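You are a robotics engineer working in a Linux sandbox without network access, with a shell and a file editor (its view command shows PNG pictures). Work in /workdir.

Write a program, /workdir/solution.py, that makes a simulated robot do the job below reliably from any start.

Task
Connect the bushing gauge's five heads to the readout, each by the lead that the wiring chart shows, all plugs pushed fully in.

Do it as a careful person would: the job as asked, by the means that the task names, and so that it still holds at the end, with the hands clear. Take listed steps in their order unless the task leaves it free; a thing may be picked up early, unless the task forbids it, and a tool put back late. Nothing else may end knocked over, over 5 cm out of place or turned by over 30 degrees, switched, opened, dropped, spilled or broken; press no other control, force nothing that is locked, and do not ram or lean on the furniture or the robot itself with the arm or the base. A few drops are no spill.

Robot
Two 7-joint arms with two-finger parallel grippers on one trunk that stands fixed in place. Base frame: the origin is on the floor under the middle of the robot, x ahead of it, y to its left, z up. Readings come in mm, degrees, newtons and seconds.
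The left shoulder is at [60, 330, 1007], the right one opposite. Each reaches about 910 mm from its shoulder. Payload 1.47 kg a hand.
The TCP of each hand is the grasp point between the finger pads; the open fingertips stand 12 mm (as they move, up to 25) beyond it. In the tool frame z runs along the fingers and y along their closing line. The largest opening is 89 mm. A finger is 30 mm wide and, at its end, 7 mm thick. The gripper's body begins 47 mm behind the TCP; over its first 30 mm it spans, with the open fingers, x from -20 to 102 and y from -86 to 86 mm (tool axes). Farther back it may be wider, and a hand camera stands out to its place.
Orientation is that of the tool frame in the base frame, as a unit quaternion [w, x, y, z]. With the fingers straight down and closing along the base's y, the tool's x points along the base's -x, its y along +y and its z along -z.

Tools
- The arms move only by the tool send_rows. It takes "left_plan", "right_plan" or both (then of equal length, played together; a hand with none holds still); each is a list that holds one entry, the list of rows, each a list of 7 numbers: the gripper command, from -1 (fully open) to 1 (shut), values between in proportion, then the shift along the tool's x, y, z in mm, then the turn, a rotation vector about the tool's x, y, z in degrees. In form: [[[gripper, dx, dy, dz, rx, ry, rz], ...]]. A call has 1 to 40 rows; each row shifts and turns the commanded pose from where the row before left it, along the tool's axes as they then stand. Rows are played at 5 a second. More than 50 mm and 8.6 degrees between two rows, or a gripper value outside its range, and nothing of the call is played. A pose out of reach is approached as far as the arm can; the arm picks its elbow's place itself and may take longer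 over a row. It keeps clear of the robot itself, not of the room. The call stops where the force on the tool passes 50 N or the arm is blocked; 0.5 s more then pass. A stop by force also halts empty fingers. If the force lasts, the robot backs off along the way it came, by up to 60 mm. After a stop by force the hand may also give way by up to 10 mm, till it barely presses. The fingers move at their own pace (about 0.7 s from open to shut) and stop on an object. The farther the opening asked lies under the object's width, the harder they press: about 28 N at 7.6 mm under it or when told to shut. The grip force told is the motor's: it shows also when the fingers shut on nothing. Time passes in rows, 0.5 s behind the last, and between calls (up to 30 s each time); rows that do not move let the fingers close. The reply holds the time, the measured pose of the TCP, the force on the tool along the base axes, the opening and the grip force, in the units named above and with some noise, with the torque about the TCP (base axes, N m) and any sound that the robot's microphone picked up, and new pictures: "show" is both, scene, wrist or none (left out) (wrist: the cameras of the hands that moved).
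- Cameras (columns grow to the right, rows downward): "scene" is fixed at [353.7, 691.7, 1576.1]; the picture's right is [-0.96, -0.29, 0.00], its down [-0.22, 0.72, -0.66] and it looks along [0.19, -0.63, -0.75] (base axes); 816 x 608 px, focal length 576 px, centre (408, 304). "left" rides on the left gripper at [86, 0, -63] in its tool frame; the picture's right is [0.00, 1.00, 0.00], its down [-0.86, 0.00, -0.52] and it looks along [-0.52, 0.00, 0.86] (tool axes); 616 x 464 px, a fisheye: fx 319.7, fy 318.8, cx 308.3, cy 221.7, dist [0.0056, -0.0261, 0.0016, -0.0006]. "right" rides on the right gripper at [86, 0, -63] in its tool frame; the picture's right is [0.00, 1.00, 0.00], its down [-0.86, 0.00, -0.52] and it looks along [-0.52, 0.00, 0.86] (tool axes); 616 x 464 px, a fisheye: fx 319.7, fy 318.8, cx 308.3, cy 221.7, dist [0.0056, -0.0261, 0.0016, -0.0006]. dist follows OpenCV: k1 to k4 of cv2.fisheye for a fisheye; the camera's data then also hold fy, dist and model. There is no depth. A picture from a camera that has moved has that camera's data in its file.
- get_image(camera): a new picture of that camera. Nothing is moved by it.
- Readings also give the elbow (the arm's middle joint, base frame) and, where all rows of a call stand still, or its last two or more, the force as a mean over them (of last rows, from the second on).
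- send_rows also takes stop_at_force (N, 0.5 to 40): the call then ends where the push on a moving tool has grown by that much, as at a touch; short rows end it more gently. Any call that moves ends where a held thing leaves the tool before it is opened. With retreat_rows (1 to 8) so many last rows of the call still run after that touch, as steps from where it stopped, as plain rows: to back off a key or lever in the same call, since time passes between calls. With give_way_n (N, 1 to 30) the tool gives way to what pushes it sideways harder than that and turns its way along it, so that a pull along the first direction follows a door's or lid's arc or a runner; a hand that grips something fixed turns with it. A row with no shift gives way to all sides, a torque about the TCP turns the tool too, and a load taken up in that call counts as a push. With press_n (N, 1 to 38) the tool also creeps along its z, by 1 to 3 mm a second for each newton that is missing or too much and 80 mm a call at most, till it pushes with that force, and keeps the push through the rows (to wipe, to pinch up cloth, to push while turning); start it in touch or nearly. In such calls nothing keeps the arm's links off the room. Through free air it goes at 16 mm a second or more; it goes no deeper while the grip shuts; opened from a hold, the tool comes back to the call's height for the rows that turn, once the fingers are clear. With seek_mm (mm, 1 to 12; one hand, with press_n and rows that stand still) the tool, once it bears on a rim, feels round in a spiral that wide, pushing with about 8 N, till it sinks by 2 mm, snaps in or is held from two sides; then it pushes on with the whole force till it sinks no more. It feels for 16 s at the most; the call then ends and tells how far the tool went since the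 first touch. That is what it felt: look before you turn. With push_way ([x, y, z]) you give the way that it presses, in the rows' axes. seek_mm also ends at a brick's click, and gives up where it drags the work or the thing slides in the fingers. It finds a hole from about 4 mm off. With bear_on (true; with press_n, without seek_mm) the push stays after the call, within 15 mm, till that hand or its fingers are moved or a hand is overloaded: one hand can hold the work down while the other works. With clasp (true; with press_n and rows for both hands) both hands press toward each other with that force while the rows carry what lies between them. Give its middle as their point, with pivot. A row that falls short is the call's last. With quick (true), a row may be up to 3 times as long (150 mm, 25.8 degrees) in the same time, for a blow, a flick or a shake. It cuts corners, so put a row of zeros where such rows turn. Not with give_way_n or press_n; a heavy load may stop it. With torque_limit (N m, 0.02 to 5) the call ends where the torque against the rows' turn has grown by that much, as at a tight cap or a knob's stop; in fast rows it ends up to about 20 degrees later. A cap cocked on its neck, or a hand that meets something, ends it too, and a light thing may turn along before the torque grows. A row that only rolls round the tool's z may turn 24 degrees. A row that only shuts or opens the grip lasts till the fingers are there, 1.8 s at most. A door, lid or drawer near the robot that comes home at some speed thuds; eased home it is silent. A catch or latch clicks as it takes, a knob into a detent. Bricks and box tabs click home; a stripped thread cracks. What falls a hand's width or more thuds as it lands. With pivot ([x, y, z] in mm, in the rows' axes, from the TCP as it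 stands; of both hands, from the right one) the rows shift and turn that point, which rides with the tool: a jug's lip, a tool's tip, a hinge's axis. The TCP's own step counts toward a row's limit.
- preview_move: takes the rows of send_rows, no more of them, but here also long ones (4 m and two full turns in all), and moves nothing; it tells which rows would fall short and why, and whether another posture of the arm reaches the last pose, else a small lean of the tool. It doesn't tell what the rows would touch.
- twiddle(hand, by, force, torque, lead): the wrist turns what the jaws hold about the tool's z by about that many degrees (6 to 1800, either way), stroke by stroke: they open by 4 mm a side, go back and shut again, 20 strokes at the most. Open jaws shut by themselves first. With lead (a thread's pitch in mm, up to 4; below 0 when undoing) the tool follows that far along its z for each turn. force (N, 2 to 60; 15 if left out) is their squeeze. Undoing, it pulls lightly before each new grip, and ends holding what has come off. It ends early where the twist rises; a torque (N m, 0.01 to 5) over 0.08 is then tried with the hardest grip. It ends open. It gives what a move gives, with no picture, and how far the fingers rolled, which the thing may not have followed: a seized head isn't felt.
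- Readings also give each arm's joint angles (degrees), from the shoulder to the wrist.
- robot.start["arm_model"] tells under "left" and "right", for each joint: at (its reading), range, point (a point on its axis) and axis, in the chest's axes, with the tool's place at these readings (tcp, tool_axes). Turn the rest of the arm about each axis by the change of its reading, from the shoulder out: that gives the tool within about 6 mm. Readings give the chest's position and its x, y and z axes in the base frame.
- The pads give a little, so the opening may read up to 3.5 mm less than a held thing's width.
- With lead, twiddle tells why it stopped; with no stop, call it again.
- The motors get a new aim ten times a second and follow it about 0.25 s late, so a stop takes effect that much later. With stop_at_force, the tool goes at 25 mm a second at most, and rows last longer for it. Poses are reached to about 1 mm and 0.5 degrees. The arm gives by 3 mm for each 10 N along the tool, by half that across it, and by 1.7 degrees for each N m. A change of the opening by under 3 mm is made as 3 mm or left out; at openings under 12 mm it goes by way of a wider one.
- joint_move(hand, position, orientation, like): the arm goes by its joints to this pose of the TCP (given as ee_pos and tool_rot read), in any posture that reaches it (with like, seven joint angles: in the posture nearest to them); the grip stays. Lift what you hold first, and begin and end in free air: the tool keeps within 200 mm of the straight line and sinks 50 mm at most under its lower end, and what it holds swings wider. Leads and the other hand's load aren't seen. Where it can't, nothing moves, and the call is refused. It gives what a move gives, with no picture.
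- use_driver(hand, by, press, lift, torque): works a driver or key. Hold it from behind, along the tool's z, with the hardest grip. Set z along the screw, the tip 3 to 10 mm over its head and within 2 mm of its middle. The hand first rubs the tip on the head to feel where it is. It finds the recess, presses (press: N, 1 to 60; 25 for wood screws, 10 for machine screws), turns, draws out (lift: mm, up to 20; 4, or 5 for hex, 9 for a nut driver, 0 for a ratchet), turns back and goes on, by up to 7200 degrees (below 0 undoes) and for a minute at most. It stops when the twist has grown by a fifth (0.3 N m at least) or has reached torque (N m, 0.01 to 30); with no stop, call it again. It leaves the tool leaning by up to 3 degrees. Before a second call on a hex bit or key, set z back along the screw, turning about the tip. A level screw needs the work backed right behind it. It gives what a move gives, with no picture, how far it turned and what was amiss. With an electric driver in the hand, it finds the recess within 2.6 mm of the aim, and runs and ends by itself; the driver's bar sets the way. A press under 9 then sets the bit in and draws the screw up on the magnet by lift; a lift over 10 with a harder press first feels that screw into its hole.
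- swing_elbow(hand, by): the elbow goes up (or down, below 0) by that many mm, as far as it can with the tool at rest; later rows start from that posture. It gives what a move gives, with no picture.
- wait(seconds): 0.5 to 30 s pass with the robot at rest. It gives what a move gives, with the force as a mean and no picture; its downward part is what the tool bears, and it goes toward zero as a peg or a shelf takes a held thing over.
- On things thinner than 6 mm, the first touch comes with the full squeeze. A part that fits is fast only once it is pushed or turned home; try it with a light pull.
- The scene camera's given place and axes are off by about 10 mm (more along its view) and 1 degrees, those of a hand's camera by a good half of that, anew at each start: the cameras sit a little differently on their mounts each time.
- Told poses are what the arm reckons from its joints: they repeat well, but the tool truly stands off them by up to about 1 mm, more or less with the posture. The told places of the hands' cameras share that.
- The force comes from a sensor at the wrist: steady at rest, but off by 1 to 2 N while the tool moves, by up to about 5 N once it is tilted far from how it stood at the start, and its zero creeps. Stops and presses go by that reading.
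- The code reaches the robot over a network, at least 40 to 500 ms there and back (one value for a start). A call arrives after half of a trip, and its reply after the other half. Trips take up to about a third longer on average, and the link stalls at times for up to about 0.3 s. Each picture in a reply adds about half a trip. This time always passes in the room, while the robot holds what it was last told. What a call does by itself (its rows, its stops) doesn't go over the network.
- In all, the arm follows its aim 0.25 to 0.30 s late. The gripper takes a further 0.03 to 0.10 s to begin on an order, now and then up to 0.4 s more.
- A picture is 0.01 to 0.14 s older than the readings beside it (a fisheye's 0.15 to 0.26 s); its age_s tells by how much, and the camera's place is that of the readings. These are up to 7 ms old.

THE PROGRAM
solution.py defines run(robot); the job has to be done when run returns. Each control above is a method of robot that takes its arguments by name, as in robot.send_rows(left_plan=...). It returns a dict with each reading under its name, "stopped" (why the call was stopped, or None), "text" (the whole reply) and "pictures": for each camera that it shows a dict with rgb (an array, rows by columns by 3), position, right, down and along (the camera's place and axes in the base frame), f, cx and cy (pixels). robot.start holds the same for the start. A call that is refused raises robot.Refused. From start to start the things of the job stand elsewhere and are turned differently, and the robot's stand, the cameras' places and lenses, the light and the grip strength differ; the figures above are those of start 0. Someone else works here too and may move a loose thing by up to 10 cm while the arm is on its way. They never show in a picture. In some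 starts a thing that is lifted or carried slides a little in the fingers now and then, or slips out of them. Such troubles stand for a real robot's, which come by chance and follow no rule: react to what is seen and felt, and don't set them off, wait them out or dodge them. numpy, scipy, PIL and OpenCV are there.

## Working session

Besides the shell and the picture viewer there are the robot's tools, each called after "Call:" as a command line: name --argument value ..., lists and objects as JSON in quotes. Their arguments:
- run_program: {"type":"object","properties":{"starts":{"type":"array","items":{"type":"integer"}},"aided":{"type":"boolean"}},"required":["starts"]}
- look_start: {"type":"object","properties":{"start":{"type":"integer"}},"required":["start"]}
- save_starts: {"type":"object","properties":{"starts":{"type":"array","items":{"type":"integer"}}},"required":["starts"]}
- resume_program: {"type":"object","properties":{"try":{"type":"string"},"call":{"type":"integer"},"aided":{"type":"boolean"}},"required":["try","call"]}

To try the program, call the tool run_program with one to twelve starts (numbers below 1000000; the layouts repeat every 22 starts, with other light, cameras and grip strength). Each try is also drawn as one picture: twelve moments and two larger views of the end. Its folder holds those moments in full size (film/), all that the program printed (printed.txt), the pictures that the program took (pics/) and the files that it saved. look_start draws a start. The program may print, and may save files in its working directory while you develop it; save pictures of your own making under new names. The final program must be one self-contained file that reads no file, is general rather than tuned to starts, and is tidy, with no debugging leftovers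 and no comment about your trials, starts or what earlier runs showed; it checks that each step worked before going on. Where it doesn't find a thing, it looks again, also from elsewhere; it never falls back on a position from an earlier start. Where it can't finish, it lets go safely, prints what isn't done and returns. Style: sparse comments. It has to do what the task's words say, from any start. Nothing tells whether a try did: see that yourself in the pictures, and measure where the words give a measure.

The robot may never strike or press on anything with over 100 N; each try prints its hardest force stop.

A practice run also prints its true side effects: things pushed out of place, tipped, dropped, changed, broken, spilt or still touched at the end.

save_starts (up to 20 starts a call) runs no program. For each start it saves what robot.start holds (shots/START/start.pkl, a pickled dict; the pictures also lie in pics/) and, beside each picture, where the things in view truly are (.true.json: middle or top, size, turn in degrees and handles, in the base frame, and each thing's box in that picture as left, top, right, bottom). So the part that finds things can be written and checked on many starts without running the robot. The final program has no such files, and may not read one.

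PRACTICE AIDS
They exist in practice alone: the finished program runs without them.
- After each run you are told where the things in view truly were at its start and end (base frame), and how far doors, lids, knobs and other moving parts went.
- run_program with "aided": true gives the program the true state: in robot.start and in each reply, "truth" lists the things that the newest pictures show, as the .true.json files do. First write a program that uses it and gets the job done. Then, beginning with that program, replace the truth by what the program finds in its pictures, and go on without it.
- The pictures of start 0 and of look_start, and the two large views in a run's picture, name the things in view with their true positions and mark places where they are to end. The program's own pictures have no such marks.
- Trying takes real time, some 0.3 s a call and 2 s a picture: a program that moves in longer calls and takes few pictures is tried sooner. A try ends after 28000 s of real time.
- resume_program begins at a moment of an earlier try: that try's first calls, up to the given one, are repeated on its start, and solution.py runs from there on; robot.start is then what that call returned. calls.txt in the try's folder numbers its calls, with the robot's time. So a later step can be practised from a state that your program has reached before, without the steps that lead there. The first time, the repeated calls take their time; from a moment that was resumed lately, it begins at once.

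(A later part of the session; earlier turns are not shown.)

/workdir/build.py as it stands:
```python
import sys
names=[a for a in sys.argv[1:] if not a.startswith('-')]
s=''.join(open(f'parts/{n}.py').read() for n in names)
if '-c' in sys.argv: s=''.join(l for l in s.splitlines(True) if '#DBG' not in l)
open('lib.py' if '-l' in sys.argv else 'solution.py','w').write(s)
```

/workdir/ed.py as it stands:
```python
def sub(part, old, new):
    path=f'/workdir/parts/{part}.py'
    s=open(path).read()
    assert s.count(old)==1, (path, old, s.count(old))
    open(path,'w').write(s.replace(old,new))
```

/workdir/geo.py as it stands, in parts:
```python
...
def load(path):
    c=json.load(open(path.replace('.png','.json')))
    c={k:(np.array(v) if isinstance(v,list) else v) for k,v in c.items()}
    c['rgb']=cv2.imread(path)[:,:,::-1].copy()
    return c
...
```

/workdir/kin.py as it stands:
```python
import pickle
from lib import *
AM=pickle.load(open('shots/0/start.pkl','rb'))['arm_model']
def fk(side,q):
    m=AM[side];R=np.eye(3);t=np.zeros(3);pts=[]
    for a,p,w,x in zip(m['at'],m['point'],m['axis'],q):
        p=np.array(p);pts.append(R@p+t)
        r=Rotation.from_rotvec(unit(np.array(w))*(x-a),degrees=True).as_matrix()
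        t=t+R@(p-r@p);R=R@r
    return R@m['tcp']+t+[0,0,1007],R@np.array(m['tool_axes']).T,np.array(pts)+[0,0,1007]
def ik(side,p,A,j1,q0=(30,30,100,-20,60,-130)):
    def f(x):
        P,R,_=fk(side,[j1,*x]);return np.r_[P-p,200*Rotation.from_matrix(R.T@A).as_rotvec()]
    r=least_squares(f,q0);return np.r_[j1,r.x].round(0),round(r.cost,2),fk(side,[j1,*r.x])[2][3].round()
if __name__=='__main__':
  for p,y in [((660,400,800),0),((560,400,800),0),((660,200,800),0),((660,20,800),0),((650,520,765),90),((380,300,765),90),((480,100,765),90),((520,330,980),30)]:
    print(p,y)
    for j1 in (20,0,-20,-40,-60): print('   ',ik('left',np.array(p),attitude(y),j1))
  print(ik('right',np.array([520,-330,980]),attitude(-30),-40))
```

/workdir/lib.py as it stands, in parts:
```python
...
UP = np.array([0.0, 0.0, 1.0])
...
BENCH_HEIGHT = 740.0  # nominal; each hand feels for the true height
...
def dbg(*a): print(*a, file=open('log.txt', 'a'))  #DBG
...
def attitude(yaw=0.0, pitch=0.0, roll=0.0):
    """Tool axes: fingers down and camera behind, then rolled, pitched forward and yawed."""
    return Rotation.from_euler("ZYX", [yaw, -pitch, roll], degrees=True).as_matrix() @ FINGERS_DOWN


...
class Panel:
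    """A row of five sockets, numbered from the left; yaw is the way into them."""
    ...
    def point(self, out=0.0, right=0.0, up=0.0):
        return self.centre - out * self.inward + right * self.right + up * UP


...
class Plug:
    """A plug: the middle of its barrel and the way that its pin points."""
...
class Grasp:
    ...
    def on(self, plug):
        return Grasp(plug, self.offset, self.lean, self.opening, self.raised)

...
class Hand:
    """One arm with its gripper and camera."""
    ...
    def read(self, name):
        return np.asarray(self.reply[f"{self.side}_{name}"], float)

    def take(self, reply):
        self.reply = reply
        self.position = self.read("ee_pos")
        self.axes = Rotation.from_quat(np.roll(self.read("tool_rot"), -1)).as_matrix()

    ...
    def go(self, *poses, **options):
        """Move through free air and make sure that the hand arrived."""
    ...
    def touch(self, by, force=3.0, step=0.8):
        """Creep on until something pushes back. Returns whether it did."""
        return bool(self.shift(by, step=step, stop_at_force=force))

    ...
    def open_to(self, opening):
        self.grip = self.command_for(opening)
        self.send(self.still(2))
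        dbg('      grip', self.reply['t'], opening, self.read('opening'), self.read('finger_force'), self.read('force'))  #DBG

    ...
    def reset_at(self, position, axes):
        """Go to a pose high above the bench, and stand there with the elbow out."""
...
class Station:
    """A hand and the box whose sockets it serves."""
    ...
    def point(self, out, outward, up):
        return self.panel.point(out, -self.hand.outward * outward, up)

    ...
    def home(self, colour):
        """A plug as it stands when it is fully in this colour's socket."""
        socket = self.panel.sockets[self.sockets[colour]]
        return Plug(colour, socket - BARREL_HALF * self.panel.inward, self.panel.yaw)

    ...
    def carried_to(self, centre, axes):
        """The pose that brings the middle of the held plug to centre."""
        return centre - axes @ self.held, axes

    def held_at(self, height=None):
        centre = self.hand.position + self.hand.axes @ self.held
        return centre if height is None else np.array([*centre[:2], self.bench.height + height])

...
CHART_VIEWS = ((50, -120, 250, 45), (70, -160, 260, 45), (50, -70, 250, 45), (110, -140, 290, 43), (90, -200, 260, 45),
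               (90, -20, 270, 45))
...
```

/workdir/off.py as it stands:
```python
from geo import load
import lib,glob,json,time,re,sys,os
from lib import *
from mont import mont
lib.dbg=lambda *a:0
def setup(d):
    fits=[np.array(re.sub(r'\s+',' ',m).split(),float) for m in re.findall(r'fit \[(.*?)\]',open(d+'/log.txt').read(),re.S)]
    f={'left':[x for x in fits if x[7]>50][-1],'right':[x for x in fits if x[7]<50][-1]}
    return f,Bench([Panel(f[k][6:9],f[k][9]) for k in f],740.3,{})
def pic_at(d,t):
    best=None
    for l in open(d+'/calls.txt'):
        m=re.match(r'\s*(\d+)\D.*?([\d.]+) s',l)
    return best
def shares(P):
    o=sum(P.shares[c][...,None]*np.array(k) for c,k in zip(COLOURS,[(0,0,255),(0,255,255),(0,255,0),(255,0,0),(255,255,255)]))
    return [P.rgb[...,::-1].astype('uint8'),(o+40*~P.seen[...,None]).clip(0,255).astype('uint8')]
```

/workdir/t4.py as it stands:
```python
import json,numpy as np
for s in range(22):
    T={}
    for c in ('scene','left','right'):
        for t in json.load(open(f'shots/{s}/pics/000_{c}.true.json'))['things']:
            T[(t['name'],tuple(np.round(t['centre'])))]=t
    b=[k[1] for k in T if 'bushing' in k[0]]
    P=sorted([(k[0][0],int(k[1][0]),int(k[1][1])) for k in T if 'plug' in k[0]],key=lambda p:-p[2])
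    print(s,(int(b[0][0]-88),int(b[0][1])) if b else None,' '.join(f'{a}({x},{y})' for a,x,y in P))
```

View /workdir/v/a.png

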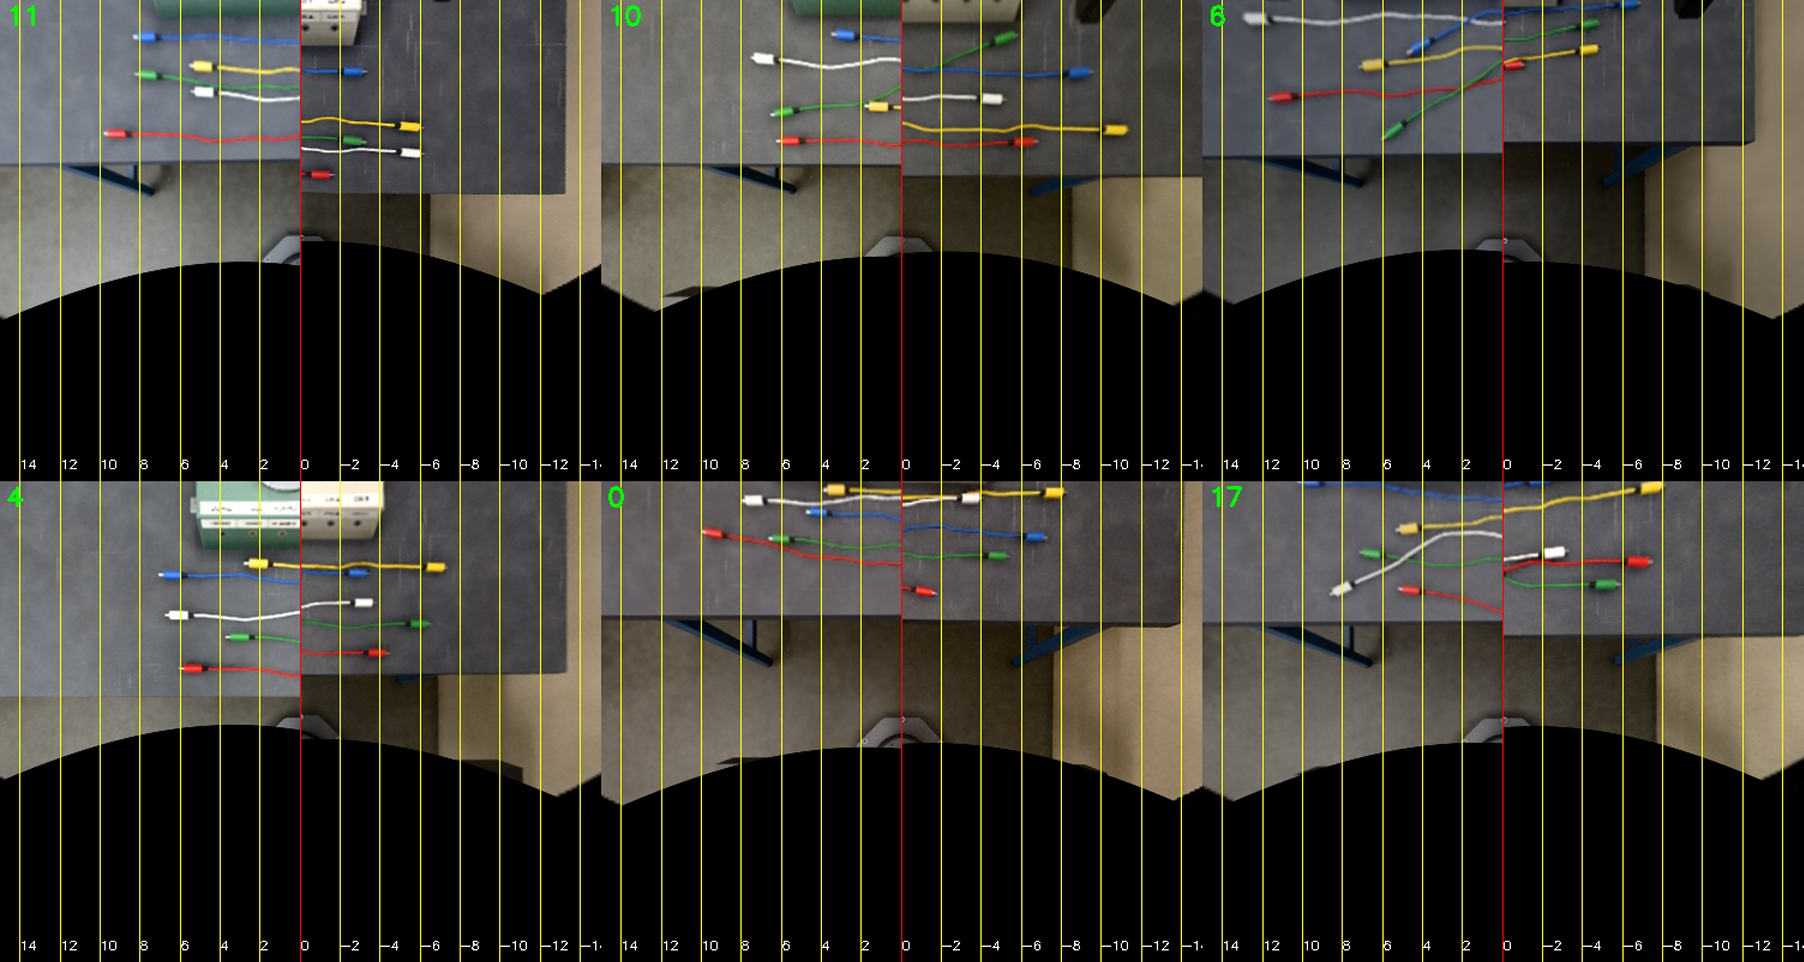

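```bash
cd /workdir && python - <<'E'
from ed import sub
sub('p4','''        try:
            self.take(self.robot.joint_move(hand=self.side, position=list(map(float, position)),
                                            orientation=turn.tolist(), like=self.ELBOW_OUT))
        except self.robot.Refused:
            dbg('   JOINT MOVE REFUSED')  #DBG
            self.go((np.asarray(position, float), axes))
        dbg(''','''        with contextlib.suppress(self.robot.Refused):
            self.take(self.robot.joint_move(hand=self.side, position=position.tolist(), orientation=turn.tolist(),
                                            like=self.ELBOW_OUT))
        if np.linalg.norm(self.position - position) > 5:
            dbg('   JOINT MOVE REFUSED', self.reply['stopped'])  #DBG
            self.go((position, axes))
        dbg(''')
sub('p4','''        self.reset_at([500, 380 * self.outward, BENCH_HEIGHT + 240], attitude(30 * self.outward))''',
'''        self.reset_at(np.array(self.PARKED[self.side]), attitude(10 * self.outward))''')
sub('p4','''    ELBOW_OUT = [-55, 25, 85, 112, -25, 70, -137]
''','''    ELBOW_OUT = [-55, 25, 85, 112, -25, 70, -137]
    PARKED = {"left": (500.0, 400.0, 980.0), "right": (500.0, -260.0, 980.0)}  # a wall stands close on the right
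''')
sub('p4','''        self.reply = reply
''','''        self.reply = reply
        print(self.side, reply['t'], *self.read('joint angles'), *self.read('elbow'), *self.read('ee_pos'), file=open('joints.txt', 'a'))  #DBG
''')
E
./mk; python t4.py | cut -c1-200
```

```text
0 None r(586,458) w(647,386) g(576,336) b(625,268) y(667,236) r(488,-123) w(658,-204) g(554,-253) b(590,-320) y(670,-353)
1 (640, 260) r(468,452) b(559,438) g(472,354) y(606,314) w(523,309) r(434,-136) b(566,-149) g(482,-231) w(435,-262) y(521,-268)
2 (640, 110) w(573,316) y(615,230) g(492,227) b(588,223) r(432,175) w(543,-269) g(426,-358) y(618,-360) b(568,-365) r(531,-404)
3 None g(545,299) r(466,266) b(640,252) w(542,162) y(583,142) g(530,-290) r(475,-324) b(615,-335) w(490,-425) y(685,-438)
4 (590, 260) b(544,434) w(477,423) r(388,400) g(441,323) y(563,292) b(524,-155) w(470,-166) r(378,-190) g(431,-266) y(534,-297)
5 None b(608,363) w(562,321) g(509,286) r(538,209) y(584,206) b(651,-225) w(579,-268) g(490,-303) r(561,-380) y(641,-381)
6 (690, 260) w(653,521) r(530,482) y(579,340) g(476,308) b(609,265) w(656,-69) r(577,-105) y(606,-241) g(651,-242) b(688,-312)
7 (640, 260) y(659,452) r(478,446) w(527,366) b(507,341) g(488,324) y(629,-116) r(446,-142) b(614,-221) w(548,-224) g(469,-264)
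8 None r(558,423) g(508,361) w(579,357) b(638,333) y(598,330) r(469,-154) g(506,-228) w(567,-232) b(642,-256) y(598,-260)
9 (590, 260) r(432,463) b(563,459) w(491,393) y(510,302) g(561,275) r(398,-126) b(513,-129) w(475,-195) y(381,-273) g(517,-313)
10 (640, 110) w(563,286) g(474,252) r(426,242) b(603,152) y(484,96) w(512,-297) g(608,-317) r(442,-348) b(553,-435) y(461,-493)
11 (640, 310) r(436,509) b(604,456) g(538,454) y(551,359) w(507,357) r(420,-80) g(477,-133) b(593,-134) y(501,-229) w(457,-230)
12 None r(529,317) w(590,270) b(640,232) g(530,168) y(594,134) r(478,-270) w(578,-320) b(650,-358) g(526,-422) y(688,-447)
13 None r(516,415) w(601,413) b(681,380) g(573,301) y(609,259) w(573,-172) r(473,-173) b(614,-206) g(547,-277) y(596,-330)
14 (640, 160) w(612,397) r(425,308) b(563,262) g(483,224) y(556,182) w(606,-192) r(445,-281) b(583,-327) g(460,-365) y(511,-405)
15 None r(558,372) b(662,338) g(526,295) y(649,219) w(625,198) r(545,-213) b(659,-252) g(575,-289) y(577,-366) w(644,-385)
16 None y(700,419) b(649,363) r(484,269) g(519,252) w(563,239) y(611,-161) b(665,-224) r(602,-294) g(539,-331) w(501,-337)
17 None b(685,423) w(495,369) g(557,315) y(602,250) r(492,247) b(680,-165) w(567,-188) g(516,-267) r(551,-316) y(666,-337)
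18 None w(675,341) g(537,251) y(598,229) r(483,208) b(653,136) w(544,-221) g(563,-337) y(582,-357) r(487,-381) b(563,-445)
19 (590, 210) w(438,398) b(508,362) g(405,296) r(373,293) y(507,279) w(465,-192) b(559,-225) g(410,-293) r(373,-297) y(495,-311)
20 None w(492,370) r(447,352) g(594,337) y(534,234) b(625,168) w(520,-219) g(558,-226) r(438,-237) y(617,-348) b(521,-408)
21 None w(554,446) b(640,378) g(506,375) r(474,364) y(576,306) w(609,-138) g(556,-210) b(618,-211) r(474,-226) y(524,-279)
```

```bash
cd /workdir && cat > parts/x3.py <<'E'


_n = {"plug": 0, "study": 0, "pick": 0, "push": 0}
_plug_in, _study, _pick, _push, _before = Station.plug_in, Station.study, Station.pick_up, Station.push_home, Station.before
_tilt = [0]
def before(self, home, short, up=0.0):
    p, a = _before(self, home, short, up)
    if _tilt[0]:
        return self.carried_to(home.centre - short * home.axis + up * UP, attitude(home.yaw, _tilt[0]))
    return p, a
Station.before = before
def plug_in(self, home):
    _n["plug"] += 1
    n, hand = _n["plug"], self.hand
    _tilt[0] = 0
    if n in (2, 11):
        dbg('   FAILED inject drop')
        hand.go(self.carried_to(self.held_at(self.CARRY_HEIGHT), hand.axes), self.before(home, 40, 40), step=20)
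        hand.open_to(20); hand.open_to(0)
    if n == 4:
        dbg('   FAILED inject low 4'); self.held = self.held - [0, 0, 4]
    if n == 5:
        dbg('   FAILED inject tilt 10'); _tilt[0] = 10
    if n == 7:
        dbg('   FAILED inject high 9'); self.held = self.held + [0, 0, 9]
    if n == 9:
        dbg('   FAILED inject back 6, side 2.5'); self.held = self.held + [-6, 2.5, 0]
    return _plug_in(self, home)
Station.plug_in = plug_in
def push_home(self, home):
    if _n["plug"] in (1, 10):
        dbg('   FAILED inject half push')
        self.hand.touch(15 * home.axis, force=10, step=1.0)
        return True
    return _push(self, home)
Station.push_home = push_home
def study(self, plug):
    _n["study"] += 1
    if _n["study"] == 3:
        dbg('   FAILED inject moved'); plug = Plug(plug.colour, plug.centre + [-50, 85, 0], plug.yaw)
    return _study(self, plug)
Station.study = study
def pick_up(self, grasp, clutter):
    _n["pick"] += 1
    if _n["pick"] == 6:
        dbg('   FAILED inject moved late'); p = grasp.plug; grasp = grasp.on(Plug(p.colour, p.centre + [-20, 25, 0], p.yaw))
    return _pick(self, grasp, clutter)
Station.pick_up = pick_up
E
python build.py p1 p2 p2b p3 p4 p5 p6 x3
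cat > wall.py <<'E'
import sys,re
from kin import *
for d in sys.argv[1:]:
    log=open(d+'/log.txt').read()
    yg=[float(m.split()[7]) for m in re.findall(r'fit \[(.*?)\]',log,re.S)][0]
    R=[[float(x) for x in l.split()[1:]] for l in open(d+'/joints.txt') if l.startswith('right')]
    R=np.array(R); k=R[:,9].argmin()
    print(d,'yg',round(yg),'elbow margin',round(R[k,9]-(yg-965)),'t',R[k,0],'tcp',R[k,11:14].round(),'tcp margin',round(R[:,12].min()-(yg-965)))
E
```

```text
(no output)
```

Call:
run_program --starts '[11,6,10]'

```text
start 11: the program ran to its end; ended at 948 s after 460 calls; force stops 0; side effects: none; picture: runs/025_start11/film.png
truly, at the start (base frame, mm): yellow lead middle [526.0, 65.0, 743.0]; yellow plug middle [551.0, 359.0, 746.0], turned 173.0 degrees; yellow plug middle [501.0, -229.0, 746.0], turned 0.0 degrees; red lead middle [428.0, 214.0, 743.0]; red plug middle [436.0, 509.0, 746.0], turned 65.0 degrees; red plug middle [420.0, -80.0, 746.0], turned 0.0 degrees; blue lead middle [599.0, 161.0, 743.0]; blue plug middle [604.0, 456.0, 746.0], turned 0.0 degrees; blue plug middle [593.0, -134.0, 746.0], turned 178.0 degrees; white lead middle [481.0, 64.0, 743.0]; white plug middle [507.0, 357.0, 746.0], turned 175.0 degrees; white plug middle [457.0, -230.0, 746.0], turned -4.0 degrees; green lead middle [507.0, 161.0, 743.0]; green plug middle [538.0, 454.0, 746.0], turned 174.0 degrees; green plug middle [477.0, -133.0, 746.0], turned -5.0 degrees; master bushing middle [728.0, 310.0, 831.0], turned -90.0 degrees
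truly, at the end (base frame, mm): yellow lead middle [517.0, 229.0, 756.0]; yellow plug middle [625.0, 400.0, 780.0], turned 78.0 degrees; yellow plug middle [625.0, 35.0, 780.0], turned -102.0 degrees; red lead middle [515.0, 156.0, 761.0]; red plug middle [625.0, 355.0, 780.0], turned -89.0 degrees; red plug middle [625.0, -55.0, 780.0], turned -95.0 degrees; blue lead middle [483.0, 215.0, 754.0]; blue plug middle [625.0, 310.0, 780.0], turned -87.0 degrees; blue plug middle [625.0, 80.0, 780.0], turned 127.0 degrees; white lead middle [500.0, 83.0, 758.0]; white plug middle [625.0, 265.0, 780.0], turned -81.0 degrees; white plug middle [625.0, -100.0, 780.0], turned -93.0 degrees; green lead middle [485.0, 111.0, 754.0]; green plug middle [625.0, 220.0, 779.0], turned 77.0 degrees; green plug middle [625.0, -10.0, 780.0], turned -95.0 degrees; master bushing middle [728.0, 310.0, 831.0], turned -90.0 degrees
Trying again: the white plug has slid in the fingers.
Trying again: the grip on the white plug is not firm.
Trying again: the yellow plug has moved.
Trying again: the white plug has slid in the fingers.
Trying again: the red plug has moved.
Trying again: the red plug has moved.
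Trying again: the grip on the red plug is not firm.
All five leads are connected.

start 6: the program ran to its end; ended at 877 s after 385 calls; force stops 0; side effects: none; picture: runs/025_start6/film.png
truly, at the start (base frame, mm): yellow lead middle [591.0, 50.0, 743.0]; yellow plug middle [579.0, 340.0, 746.0], turned -175.0 degrees; yellow plug middle [606.0, -241.0, 746.0], turned 12.0 degrees; red lead middle [552.0, 189.0, 743.0]; red plug middle [530.0, 482.0, 746.0], turned -176.0 degrees; red plug middle [577.0, -105.0, 746.0], turned 6.0 degrees; blue lead middle [668.0, -18.0, 743.0]; blue plug middle [609.0, 265.0, 746.0], turned 28.0 degrees; blue plug middle [688.0, -312.0, 746.0], turned -177.0 degrees; white lead middle [653.0, 226.0, 743.0]; white plug middle [653.0, 521.0, 746.0], turned 180.0 degrees; white plug middle [656.0, -69.0, 746.0], turned 1.0 degrees; green lead middle [595.0, 44.0, 744.0]; green plug middle [476.0, 308.0, 746.0], turned -145.0 degrees; green plug middle [651.0, -242.0, 746.0], turned 10.0 degrees; master bushing middle [778.0, 260.0, 831.0], turned -90.0 degrees
truly, at the end (base frame, mm): yellow lead middle [569.0, 144.0, 755.0]; yellow plug middle [675.0, 350.0, 780.0], turned 90.0 degrees; yellow plug middle [675.0, -15.0, 780.0], turned 85.0 degrees; red lead middle [563.0, 98.0, 755.0]; red plug middle [675.0, 305.0, 780.0], turned -85.0 degrees; red plug middle [675.0, -105.0, 780.0], turned 92.0 degrees; blue lead middle [610.0, 93.0, 758.0]; blue plug middle [675.0, 260.0, 779.0], turned 94.0 degrees; blue plug middle [675.0, 30.0, 780.0], turned -88.0 degrees; white lead middle [632.0, 96.0, 756.0]; white plug middle [675.0, 215.0, 780.0], turned 89.0 degrees; white plug middle [653.0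, -155.0, 748.0], turned -120.0 degrees; green lead middle [592.0, 13.0, 753.0]; green plug middle [670.0, 170.0, 779.0], turned 55.0 degrees; green plug middle [645.0, -39.0, 752.0], turned 110.0 degrees; master bushing middle [778.0, 260.0, 831.0], turned -90.0 degrees
Trying again: the white plug has slid in the fingers.
Trying again: the white plug is not where it was seen.
Trying again: the yellow plug has moved.
Trying again: the red plug has slid in the fingers.
Trying again: the red plug has moved.
Trying again: the red plug has moved.
Trying again: the fingers missed the red cord.
Trying again: the grip on the red plug is not firm.
Stopped: the right hand did not reach [703. -24. 942.].
Not plugged in: the green lead at the gauge.

start 10: the program ran to its end; ended at 66 s after 27 calls; force stops 0; side effects: none; picture: runs/025_start10/film.png
truly, at the start (base frame, mm): yellow lead middle [472.0, -199.0, 743.0]; yellow plug middle [484.0, 96.0, 746.0], turned 175.0 degrees; yellow plug middle [461.0, -493.0, 746.0], turned 8.0 degrees; red lead middle [434.0, -53.0, 743.0]; red plug middle [426.0, 242.0, 746.0], turned 19.0 degrees; red plug middle [442.0, -348.0, 746.0], turned 5.0 degrees; blue lead middle [571.0, -141.0, 744.0]; blue plug middle [603.0, 152.0, 746.0], turned 175.0 degrees; blue plug middle [553.0, -435.0, 746.0], turned 3.0 degrees; white lead middle [542.0, -6.0, 743.0]; white plug middle [563.0, 286.0, 746.0], turned 175.0 degrees; white plug middle [512.0, -297.0, 746.0], turned -4.0 degrees; green lead middle [539.0, -33.0, 743.0]; green plug middle [474.0, 252.0, 746.0], turned -170.0 degrees; green plug middle [608.0, -317.0, 746.0], turned 19.0 degrees; master bushing middle [728.0, 110.0, 831.0], turned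 -90.0 degrees
truly, at the end (base frame, mm): yellow lead middle [472.0, -199.0, 743.0]; yellow plug middle [484.0, 96.0, 746.0], turned 175.0 degrees; yellow plug middle [461.0, -493.0, 746.0], turned 8.0 degrees; red lead middle [434.0, -53.0, 743.0]; red plug middle [426.0, 242.0, 746.0], turned 19.0 degrees; red plug middle [442.0, -348.0, 746.0], turned 5.0 degrees; blue lead middle [571.0, -141.0, 744.0]; blue plug middle [603.0, 152.0, 746.0], turned 175.0 degrees; blue plug middle [553.0, -435.0, 746.0], turned 3.0 degrees; white lead middle [542.0, -6.0, 743.0]; white plug middle [563.0, 286.0, 746.0], turned 175.0 degrees; white plug middle [512.0, -297.0, 746.0], turned -4.0 degrees; green lead middle [539.0, -33.0, 743.0]; green plug middle [474.0, 252.0, 746.0], turned -170.0 degrees; green plug middle [608.0, -317.0, 746.0], turned 19.0 degrees; master bushing middle [728.0, 110.0, 831.0], turned -90.0 degrees
Stopped: the wiring chart could not be read.
Not plugged in: the red lead at the gauge, the yellow lead at the gauge, the green lead at the gauge, the blue lead at the gauge, the white lead at the gauge, the red lead at the readout, the yellow lead at the readout, the green lead at the readout, the blue lead at the readout, the white lead at the readout.
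```

```bash
cd /workdir && python check.py runs/025_start11 runs/025_start6; python wall.py runs/025_start*; cut -c1-250 runs/025_start10/log.txt | tail -22; tail -25 runs/025_start6/log.txt | cut -c1-220; cat t8.py; ls runs/025_start10/pics/*.png
```

```text
##### runs/025_start11
g-green 89.9 (537,454,84) [FAILED inject half push]
g-white 127.1 (504,357,81) [FAILED inject drop] [FAILED the white plug has slid in the fingers]
g-white 160.5 [FAILED inject moved] (595,296,15) c1.6 o-20 l0.0 r0.0 regrip short0.0/w8.4 [FAILED the grip on the white plug is not firm]
g-white 202.8 (525,336,39) ft6.6
r-blue 244.0 (594,-134,269) c1.2 o-8.0 l12.5 r0.0 regrip [FAILED inject low 4] ft10.2 [seek 10.0 [-0.7  3.2] True stopped in row 3 (right hand): it sank and bears again, or is held from two side]
r-yellow 310.8 (502,-229,266) [FAILED inject moved late] [close None] [FAILED the yellow plug has moved]
r-yellow 326.4 (502,-229,266) [FAILED inject tilt 10] ft9.6 [seek 5.4 [0.4 1.1] False stopped in row 3 (right hand): it sank and bears again, or is held from two side]
g-blue 374.5 (609,511,106) regrip ft6.8
g-yellow 429.9 (551,366,82) [FAILED inject high 9] ft9.0 [seek 4.8 [ 0.5 -7.1] False stopped in row 3 (left hand): it sank and bears again, or is held from two sides]
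r-green 482.4 (480,-177,270) c1.2 o-16 l0.0 r0.0 regrip ft8.5
r-red 537.4 (420,-81,268) c1.7 o5 l0.0 r0.0 short1.7/w12.8 regrip [FAILED inject back 6, side 2.5] ft5.0
g-red 592.0 (427,434,85) [FAILED inject half push]
r-white 627.6 (458,-204,275) [FAILED inject drop] [FAILED the white plug has slid in the fingers]
r-white 659.9 (566,-158,317) ft8.0 i:y-0.1 i:r-5.4 i:b0. i:w0.4 i:g-4.9 [push again red 5.3769585069333985] [push again green 4.936366126284826] i:y-0.2 i:r-5.4 i:b-0.1 i:w0.3 i:g-0.3 i:y-0.4 i:r-0.7 i:b-0.2 i:w-0.3 i:g-0.3
g-red 749.6 (623,359,1) c1.5 o-8.0 l-15.0 r0.0 [close None] [FAILED the red plug has moved]
g-red 775.1 (623,359,2) c1.5 o-8.0 l-15.0 r0.0 [close None] [FAILED the red plug has moved]
g-red 799.5 [tug red [636. 329. 747.] [584. 354. 747.] 12 [-31.   0.  -0.] [-44.  -9.  -0.]] short-0.1/w6.7
g-red 823.0 (611,368,14) short2.1/w12.8 regrip short2.7/w12.8 [FAILED the grip on the red plug is not firm]
g-red 859.7 (565,443,68) c1.3 o5 l0.0 r0.0 regrip ft6.9 i:y-3.6 i:r-0.1 i:b-0.2 i:w0.3 i:g-0.2 [push again yellow 3.5846922574581104] i:y-0.4 i:r-0.2 i:b-0.1 i:w0.4 i:g-0.2 i:y-0.7 i:r-0.7 i:b-0.6 i:w-0.2 i:g-0.6
##### runs/025_start6
g-green 96.1 (476,309,126) [FAILED inject half push]
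g-white 136.9 (654,521,91) [FAILED inject drop] [FAILED the white plug has slid in the fingers]
g-white 176.3 [FAILED inject moved] [FAILED the white plug is not where it was seen]
r-blue 194.0 (687,-311,274) ft8.0
g-white 235.7 (597,210,297) c2.2 o-8.0 l0.0 r4.6 regrip [FAILED inject low 4] ft9.3 [seek 5.1 [-0.4  5. ] False stopped in row 3 (left hand): it sank and bears again, or is held from two sides]
g-blue 311.7 (599,318,123) c0.4 o-12 l0.0 r0.0 regrip [FAILED inject tilt 10] ft10.0 [seek 5.2 [-0.4  0.1] False stopped in row 3 (left hand): it sank and bears again, or is held from two sides]
r-yellow 387.4 (604,-241,278) [FAILED inject moved late] [close None] [FAILED the yellow plug has moved]
r-yellow 404.0 (605,-241,278) ft9.5
g-red 443.7 (530,483,96) [FAILED inject high 9] ft9.6 [seek 4.5 [ 0.5 -7.5] False stopped in row 3 (left hand): it sank and bears again, or is held from two sides]
g-yellow 501.8 (577,356,93) ft8.0
r-white 544.1 (644,-70,275) c2.4 o-20 l12.5 r0.0 regrip [close None] [FAILED inject back 6, side 2.5] ft-0.4
r-green 602.8 (657,-279,269) [FAILED inject half push]
r-red 639.4 (559,-105,283) [FAILED inject drop] [FAILED the red plug has slid in the fingers]
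r-red 672.7 (651,-108,330) c2.0 o0 l12.5 r0.0 [FAILED the red plug has moved]
r-red 686.6 (651,-108,330) c2.0 o0 l12.5 r0.0 [FAILED the red plug has moved]
r-red 700.5 [tug red [ 654. -104.  746.] [591. -50. 746.] -42 [3. 0. 0.] [-33.  30.   0.]] short4.1/w0.0 [FAILED the fingers missed the red cord]
r-red 720.7 (656,-105,331) c4.5 o-20 l10.0 r4.6 short2.1/w12.8 regrip short3.8/w12.8 [FAILED the grip on the red plug is not firm]
r-red 760.1 (606,-164,319) c3.7 o-20 l0.0 r4.6 regrip ft9.2 i:y-0.9 i:r-1. i:b-2.2 i:w-0.4 i:g-5.8 [push again blue 2.1860649838825426] [push again green 5.836487099848286] i:y-0.7 i:r-0.8 i:b-1.1 i:w-0.3 i:g-5.2 i:y-0.6 i:r-0.7 i:b-0.2 i:wNone i:gNone i:wNone i:gNone [JOINT MOVE REFUSED None] [STOPPED the right hand did not reach [703. -24. 942.]]
runs/025_start10 yg 110 elbow margin 370 t 0.0 tcp [ 403. -227. 1033.] tcp margin 574
runs/025_start11 yg 310 elbow margin 218 t 3.1 tcp [ 500. -260.  980.] tcp margin 375
runs/025_start6 yg 260 elbow margin 270 t 3.7 tcp [ 500. -260.  981.] tcp margin 342
      jm 27.4 [499.8 400.8 979.9] None [ -90.4   55.5  107.9  116.2  -52.    88.7 -139.2] [ 108.1  563.  1186. ]
      mv r 29.5 [ 485.8 -200.   906.5] [-0.8  0.8  0. ] [-0.3  0.   0.2] 88.8 -113.4  
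   row 1.2 [ 636.9 -209.6  775.7] 0.3
      mv r 32.2 [ 572.3 -210.   857. ] [-0.1 -0.1  0.1] [-0.5  0.   0. ] 88.8 -28.4  
      mv r 34.0 [ 550.7 -280.1  849.5] [-0.4 -0.3 -0.4] [ 0.  -0.2  0. ] 88.8 -34.3  
      mv r 35.9 [ 582.9 -209.9  882.7] [ 0.4  0.7 -0.4] [-0.4 -0.2 -0.1] 88.8 -11.0  
      mv r 38.9 [ 568.4 -149.1  849.5] [ 0.  -0.6  0.5] [ 0.  -0.1  0. ] 88.8 37.3  
      mv r 41.5 [ 551.1 -175.9  862.7] [-0.1  0.7  0.4] [-0.1 -0.1  0.4] 88.8 53.0  
   fit [   0.62    4.64    0.46   -0.26    0.02    0.2   639.99 -208.71  780.41    0.04] [5, 5, 5, 5, 5] 0.16 0.64
      mv r 45.2 [ 551.  -175.2 1000. ] [-0.4  0.  -0.2] [-0.1  0.1  0. ] 88.8 67.2  
      mv r 46.5 [ 695.3  -88.7 1046.7] [-134.1  -80.6  -43.9] [-0.2 -0.1  0.1] 88.8 81.2  
      mv r 47.7 [ 675.2  -48.7 1056.7] [-112.2 -117.2  -52.8] [-0.6  0.1  0.6] 88.8 79.4  
      mv r 49.1 [ 695.3 -138.7 1046.7] [-129.4  -26.2  -42.3] [-0.2 -0.2  0.1] 88.8 77.1  
      mv r 50.3 [ 635.7  -68.7 1083. ] [-68.5 -95.3 -77.9] [ 0.6 -0.4 -0.4] 88.8 76.3  
      mv r 51.6 [ 655.2   -8.7 1056.7] [ -88.5 -153.5  -51.3] [-0.3 -0.2  0.2] 88.8 76.0  
      mv r 55.7 [ 655.3 -188.7 1066.7] [-0.3  0.8  0.1] [-0.2  0.   0.1] 88.8 -4.7  
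   chart ['yellow', 'red', 'blue', 'white', 'green'] (array([0, 1, 2, 3, 4]), np.float32(0.8380931), np.float32(0.40587664)) (array([1, 3, 0, 4, 2]), np.float32(0.9057989), np.float32(0.07611179))
   STOPPED the wiring chart could not be read
      mv l 59.7 [ 499.6  400.6 1029.9] [ 0.1 -1.3  0.3] [ 0.  -0.2  0. ] 88.8 -140.7  
      jm 60.6 [499.5 400.6 980.1] None [ -90.4   55.3  107.9  116.1  -51.7   88.8 -139.1] [ 108.   562.1 1186.8]
      mv r 62.2 [ 619.5 -187.9 1102. ] [ 0.6 -0.3  0.3] [-0.2 -0.1  0. ] 88.8 -5.0  
      jm 66.2 [ 500.  -260.   979.9] None [ -87.9   24.2  106.1  119.5  -24.9   69.3 -141.3] [ 113.9 -435.  1280. ]
    inspect green (array([-5.2,  1.2]), 0.05)
      mv l 852.2 [580.  275.6 960. ] [-0.2 -1.5  0. ] [ 0.7  0.2 -0.2] 21.6 -150.7  
      jm 853.8 [554.4 345.1 978. ] None [ -75.8   23.5   84.1  108.9  -24.8   70.3 -153.4] [ 139.9  435.2 1274. ]
      jm 855.9 [703.6 -73.9 942.1] None [  15.9   56.5   17.    36.8  -14.2   88.1 -143.9] [ 317.9 -241.1 1127. ]
      mv r 857.4 [703.6 -73.9 942.1] [ 0.  -0.1  0. ] [0.1 0.  0. ] 21.6 -143.9  
    inspect yellow (array([-0.6, -0.3]), 0.04)
    inspect red (array([-0.7,  0.6]), 0.05)
    inspect blue (array([-0.2, -0.6]), 0.25)
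    inspect white None
    inspect green None
      mv r 859.8 [580. -74. 960.] [ 0.1 -0.9 -0.6] [ 0.3  0.2 -0.4] 21.6 -137.9  
      jm 861.4 [ 703.5 -124.   941.8] None [   2.7   50.4   31.9   51.7  -24.2   83.5 -142.9] [ 313.1 -290.  1159. ]
      mv r 862.9 [ 703.5 -124.   941.8] [0.5 0.7 0.3] [ 0.1  0.4 -0.3] 21.6 -143.0  
    inspect white None
    inspect green None
      mv r 865.3 [ 580.  -123.3  960. ] [-0.6 -0.5  0. ] [-0.1  0.2 -0.1] 21.6 -138.9  
   JOINT MOVE REFUSED None
      mv r 867.3 [703.5 -23.7 942.1] [-11.7  -8.6   1.5] [-0.2  0.4 -0.2] 21.6 -139.7  
      mv r 868.2 [703.5 -23.7 942.1] [-10.9  -8.4   1.2] [ 0.2  0.4 -0.3] 21.6 -140.0  
   STOPPED the right hand did not reach [703. -24. 942.]
      mv l 869.9 [ 554.4  345.2 1028. ] [0.  0.  0.3] [ 0.6  0.2 -0.3] 21.6 -155.2  
      jm 871.5 [499.6 399.6 979.9] None [ -90.2   55.7  108.   116.1  -52.    89.  -138.8] [ 108.9  563.  1184.8]
      mv r 872.6 [692.3 -32.2 993.3] [ -0.5  -0.4 -42.2] [ 0.1  0.4 -0.3] 21.6 -142.1  
      mv r 874.5 [580.  -32.6 960. ] [-0.1 -0.3 -0.7] [ 0.3  0.2 -0.4] 21.6 -133.5  
      jm 877.4 [ 500.  -260.1  980.1] None [ -87.9   24.   106.   119.3  -24.6   69.4 -141.2] [ 114.  -434.2 1281. ]
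from off import *
ims=[]
for d in sys.argv[1:]:
    f,B=setup(d)
    R=sorted(glob.glob(d+'/pics/*right.png'))
    v=View(load(R[2]).picture if hasattr(load(R[2]),'picture') else load(R[2]),f['right'][:6])
    P=B.panels[1]
    strip=v.sample(grid(P.centre+18*UP,P.right,-UP,240,50,0.25))[...,::-1].astype('uint8')
    W=read_labels(v,P)
    ims+= [cv2.imread(R[2]),cv2.imread(R[7])]
    w=np.zeros((70,961),np.uint8)
    for k,x in enumerate(W): w[:x.shape[0],k*190:k*190+x.shape[1]]=(255*(1-x)).clip(0,255)
    ims.append(np.vstack([strip,np.dstack([w]*3)]))
h=[]
for k in range(0,len(ims),3):
    a=np.zeros((464,616*2+961,3),np.uint8);a[:,:616]=ims[k];a[:,616:1232]=ims[k+1];a[:ims[k+2].shape[0],1232:]=ims[k+2];h.append(a)
cv2.imwrite('v/a.png',cv2.resize(np.vstack(h),None,fx=.8,fy=.8,interpolation=cv2.INTER_AREA))
runs/025_start10/pics/000_left.png
runs/025_start10/pics/000_right.png
runs/025_start10/pics/000_scene.png
runs/025_start10/pics/004_left.png
runs/025_start10/pics/005_left.png
runs/025_start10/pics/006_left.png
runs/025_start10/pics/008_left.png
runs/025_start10/pics/009_left.png
runs/025_start10/pics/010_left.png
runs/025_start10/pics/015_right.png
runs/025_start10/pics/016_right.png
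runs/025_start10/pics/017_right.png
runs/025_start10/pics/019_right.png
runs/025_start10/pics/020_right.png
runs/025_start10/pics/021_right.png
runs/025_start10/pics/024_right.png
runs/025_start10/pics/025_right.png
runs/025_start10/pics/027_right.png
runs/025_start10/pics/028_right.png
runs/025_start10/pics/029_right.png
runs/025_start10/pics/030_right.png
```

```bash
cd /workdir && for r in 10 11 6; do echo == $r; awk '$2<60 {printf "%s %5.1f | %6.0f %6.0f %6.0f %6.0f %6.0f %6.0f %6.0f | %5.0f %5.0f %5.0f | %5.0f %5.0f %5.0f\n",substr($1,1,1),$2,$3,$4,$5,$6,$7,$8,$9,$10,$11,$12,$13,$14,$15}' runs/025_start$r/joints.txt; done; python - <<'E'
import pickle
m=pickle.load(open('/workdir/shots/0/start.pkl','rb'))['arm_model']
print(m['right']['range'],m['left']['range'])
E
```

```text
== 10
l   0.0 |     47    -14     -8    116     -2     77   -140 |    53   349  1304 |   384    78  1057
r   0.0 |     77    -38    -46    128    -27     82   -138 |    64  -485  1261 |   403  -227  1033
r   4.0 |    -88     24    106    119    -25     70   -141 |   115  -433  1281 |   501  -260   980
l   7.6 |    -90     56    108    116    -52     89   -139 |   109   563  1186 |   500   400   980
l  10.0 |    -85     50    111    147    -82     57   -104 |   127   538  1209 |   477   200   916
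l  12.4 |    -46     44     79    130   -113     52    -76 |   245   445  1210 |   576   105   865
l  14.2 |    -59     47     85    128    -80     52   -108 |   218   490  1202 |   554   176   857
l  16.0 |    -32     54     78     95    -55     77   -125 |   295   416  1168 |   586   106   890
l  18.8 |    -13     46     65    100    -68     73    -65 |   291   336  1195 |   572    45   859
l  21.4 |    -28     48     72    101    -49     69    -52 |   285   393  1192 |   554    72   870
l  25.0 |    -30     43     78     94    -43     79    -56 |   265   387  1215 |   554    72   960
l  27.4 |    -90     56    108    116    -52     89   -139 |   108   563  1186 |   500   401   980
r  29.5 |   -106     22    123    148    -62     28   -113 |    80  -422  1290 |   485  -199   906
r  32.2 |   -136    -14    146    127   -139      3    -28 |   160  -274  1282 |   572  -210   857
r  34.0 |   -134    -29    126    112   -135    -35    -34 |   209  -237  1247 |   550  -280   849
r  35.9 |   -146    -60    124     58   -134    -82    -11 |   307  -214  1126 |   583  -209   882
r  38.9 |   -115    -64    106     80   -132    -62     37 |   221  -107  1122 |   568  -150   850
r  41.5 |   -131    -62    111     73   -123    -80     53 |   274  -161  1126 |   551  -175   863
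r  45.2 |   -143    -53    122     48   -137    -95     67 |   287  -216  1161 |   551  -175  1000
r  46.5 |   -158    -53    171     32   -176    -95     81 |   310  -240  1141 |   561  -169  1003
r  47.7 |   -157    -54    170     30   -176    -95     79 |   311  -236  1136 |   563  -166  1004
r  49.1 |   -156    -53    168     31   -176    -94     77 |   307  -233  1141 |   566  -165  1004
r  50.3 |   -156    -55    168     29   -176    -95     76 |   310  -232  1135 |   567  -164  1005
r  51.6 |   -156    -55    168     28   -176    -95     76 |   311  -232  1134 |   567  -162  1005
r  55.7 |   -120    -30    116     80   -150    -41     -5 |   185  -210  1249 |   655  -188  1067
l  59.7 |    -90     53    112    110    -48     94   -141 |   111   551  1200 |   500   399  1030
== 11
l   0.0 |     66    -47    -36    127    -26     94   -143 |    11   513  1237 |   360   291  1084
r   0.0 |     29     -1      4    105      0     76   -147 |   100  -303  1301 |   458   -70  1047
r   3.1 |    -87     25    106    119    -26     70   -141 |   115  -437  1279 |   500  -260   980
l   7.1 |    -90     56    108    116    -52     89   -139 |   108   564  1185 |   500   401   980
l   9.5 |    -85     50    111    147    -82     57   -104 |   128   538  1209 |   476   199   915
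l  11.9 |    -85     55     86    140   -122     43    -95 |   133   567  1171 |   576   308   863
l  13.7 |    -91     52     88    134    -80     47   -132 |   109   564  1184 |   552   376   855
l  15.5 |    -62     52     83    107    -54     74   -141 |   216   512  1184 |   586   308   887
l  18.4 |    -52     36     74    122    -68     58    -76 |   213   441  1237 |   573   247   855
l  21.0 |    -61     41     78    115    -46     64    -70 |   203   481  1220 |   556   273   868
l  24.6 |    -66     37     88    108    -39     75    -74 |   181   470  1240 |   556   273   960
l  26.6 |    -91     55    108    116    -51     88   -140 |   107   562  1187 |   500   400   980
r  29.2 |    -76    -13    116    129    -19     25   -121 |    83  -232  1287 |   484     1   906
r  31.5 |    -90    -39    122    124    -14     -1   -117 |   106  -124  1216 |   584   -10   857
r  33.3 |   -122    -18    150    125     -6     20   -144 |   154  -228  1270 |   561   -80   849
r  35.1 |   -132    -36    158     84     14     63   -157 |   217  -188  1217 |   594   -10   882
r  38.0 |   -110    -46    142     83      6     56    -99 |   172  -115  1180 |   580    51   849
r  40.6 |   -118    -39    145     87     24     62    -88 |   189  -153  1209 |   562    24   862
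r  44.0 |   -119    -34    142     72     20     81    -85 |   184  -175  1229 |   562    24  1001
r  48.2 |   -116    -43    142     68     -5     40   -135 |   191  -138  1193 |   696   110  1045
r  52.2 |   -114    -47    141     60     -5     46   -132 |   189  -123  1178 |   675   150  1055
r  56.9 |    -41     23     79    107    -24     70   -125 |   186  -371  1274 |   505   -95   976
r  58.3 |    -41     22     79    107    -24     70   -125 |   186  -371  1274 |   506   -95   977
== 6
l   0.0 |     38    -21    -16    124     -6     76   -155 |    25   376  1299 |   416   204  1047
r   0.0 |     58    -24    -20    116     -8     87   -140 |    35  -403  1294 |   365  -140  1106
r   3.7 |    -88     24    106    119    -25     70   -142 |   115  -435  1280 |   500  -260   981
l   7.3 |    -90     56    108    116    -52     89   -139 |   109   563  1186 |   500   400   980
l   9.8 |    -85     50    111    147    -81     57   -104 |   126   539  1208 |   475   199   917
l  12.3 |    -72     53     83    134   -119     44    -92 |   181   541  1179 |   607   262   868
l  14.3 |    -79     52     85    128    -80     50   -128 |   155   551  1183 |   583   332   860
l  16.3 |    -50     54     80     98    -55     77   -139 |   255   484  1171 |   618   262   893
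l  19.5 |    -39     41     70    111    -69     64    -75 |   251   422  1216 |   604   202   860
l  22.3 |    -49     46     75    106    -49     68    -67 |   243   463  1200 |   587   228   873
l  26.0 |    -53     41     83    101    -42     77    -70 |   219   455  1225 |   580   228   960
l  28.3 |    -90     57    108    116    -52     89   -139 |   109   566  1182 |   500   400   980
r  30.8 |    -81    -19    113    129     -0     20   -143 |    89  -209  1278 |   537   -50   905
r  33.2 |   -101    -37    129    126      5     -7   -142 |   140  -138  1220 |   620   -62   857
r  35.2 |   -127    -21    148    123      5     18   -159 |   169  -231  1265 |   597  -132   849
r  37.2 |   -137    -38    156     81     16     64   -164 |   235  -198  1209 |   630   -61   882
r  40.2 |   -113    -45    139     87      8     51   -106 |   184  -126  1185 |   615    -1   850
r  43.0 |   -123    -40    142     86     27     63    -96 |   207  -161  1203 |   598   -28   862
r  46.7 |   -122    -31    140     77     20     80    -91 |   186  -190  1238 |   580   -28  1000
r  51.0 |   -123    -45    143     65     -0     38   -142 |   217  -149  1184 |   744    62  1045
r  55.3 |   -121    -47    142     59     -0     43   -140 |   213  -137  1175 |   724   101  1057
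[[-175.0, 175.0], [-116.0, 118.0], [-175.0, 175.0], [-3.0, 181.0], [-175.0, 175.0], [-95.0, 178.0], [-175.0, 175.0]] [[-175.0, 175.0], [-116.0, 118.0], [-175.0, 175.0], [-3.0, 181.0], [-175.0, 175.0], [-95.0, 178.0], [-175.0, 175.0]]
```

```bash
cd /workdir && cat > t12.py <<'E'
from kin import *
from scipy.optimize import minimize
def err(side,q,p,A):
    P,R,_=fk(side,q);return np.r_[p-P,200*Rotation.from_matrix(A@R.T).as_rotvec()]
def jac(side,q):
    P,R,_=fk(side,q);return np.array([-err(side,q+0.01*e,P,R)/0.01 for e in np.eye(7)]).T
def nearest(side,p,A,like):
    q=np.array(like,float)
    for _ in range(60):
        J=jac(side,q);Ji=np.linalg.pinv(J);d=Ji@err(side,q,p,A)+0.5*(np.eye(7)-Ji@J)@(like-q);q=q+d*min(1,10/np.abs(d).max())
    return q
def path(side,q,p,A):
    P,R,_=fk(side,q);rv=Rotation.from_matrix(A@R.T).as_rotvec();lo=[99,99]
    for s in np.linspace(0,1,14)[1:]:
        for _ in range(2):
            J=jac(side,q);q=q+J.T@np.linalg.solve(J@J.T+0.01*np.eye(6),err(side,q,P+s*(p-P),Rotation.from_rotvec(s*rv).as_matrix()@R))
        lo=np.minimum(lo,[q[1],q[5]])
    return q,lo
def cam(p,yaw,pitch):
    A=attitude(yaw,pitch);return p-A@Hand.CAMERA,A
if __name__=='__main__':
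  for like in ([-55,25,85,112,-25,70,-137],[-45,45,80,125,-80,55,-100]):
    print(like)
    for face in (590,690):
      for yg in (110,210,310):
        P=Panel([face,yg-320,780],0)
        q=nearest('right',*cam(np.array([face-260,yg-310,920.]),0,29),np.array(like,float));out=[(q,[q[1],q[5]])]
        for o,w,u,y,pt in Station.CALIBRATION_VIEWS:
            q,lo=path('right',q,*cam(P.point(o,w,u),-y,pt));out.append((q,lo))
        q,lo=path('right',q,fk('right',q)[0]*[1,1,0]+[0,0,1000],fk('right',q)[1])
        for *pl,pt in CHART_VIEWS[:3]:
            q,lo=path('right',q,*cam(P.point(*pl),0,pt));out.append((q,lo))
        print(face,yg,out[0][0].round(),'min j2,j6',np.min([o[1] for o in out],0).round(),'wall',round(min(fk('right',o[0])[2][3][1] for o in out)-(yg-965)),'j1',[round(o[0][0]) for o in out])
E
python t12.py
```

```text
[-55, 25, 85, 112, -25, 70, -137]
590 110 [ -94.   49.  118.  154.  -80.   54. -102.] min j2,j6 [26. 38.] wall 318 j1 [-94, -76, -88, -58, -38, -54, -45, -39, -58]
590 210 [-73.  32. 113. 145. -72.  48. -91.] min j2,j6 [17. 29.] wall 309 j1 [-73, -45, -68, -38, -11, -29, -16, -9, -28]
590 310 [ -47.   -4.   93.  135.  -36.   30. -104.] min j2,j6 [-39.  -1.] wall 376 j1 [-47, -76, -105, -121, -98, -107, -106, -105, -104]
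690 110 [ -81.   23.   98.  138.  -66.   31. -113.] min j2,j6 [18. 22.] wall 392 j1 [-81, -48, -61, -36, -19, -31, -21, -17, -30]
690 210 [ -47.   14.   76.  130.  -58.   31. -107.] min j2,j6 [14. 29.] wall 343 j1 [-47, -25, -42, -20, -1, -13, 0, 6, -9]
690 310 [-22.  30.  69. 116. -69.  49. -95.] min j2,j6 [30. 43.] wall 272 j1 [-22, -11, -27, -3, 15, 1, 23, 36, 11]
[-45, 45, 80, 125, -80, 55, -100]
590 110 [ -86.   61.  115.  154.  -85.   66. -100.] min j2,j6 [40. 54.] wall 280 j1 [-86, -76, -86, -58, -43, -56, -46, -40, -57]
590 210 [-64.  47. 109. 144. -82.  63. -87.] min j2,j6 [37. 52.] wall 242 j1 [-64, -52, -67, -40, -19, -36, -21, -14, -34]
590 310 [-37.  35.  94. 130. -75.  60. -82.] min j2,j6 [34. 51.] wall 227 j1 [-37, -24, -44, -20, 4, -13, 5, 14, -6]
690 110 [ -74.   48.   99.  137.  -84.   54. -106.] min j2,j6 [43. 45.] wall 322 j1 [-74, -60, -68, -40, -28, -39, -27, -23, -36]
690 210 [-52.  41.  91. 128. -80.  55. -97.] min j2,j6 [41. 47.] wall 279 j1 [-52, -39, -51, -24, -9, -21, -6, 0, -16]
690 310 [-28.  43.  80. 115. -79.  61. -92.] min j2,j6 [43. 53.] wall 240 j1 [-28, -19, -33, -6, 11, -3, 21, 35, 7]
```

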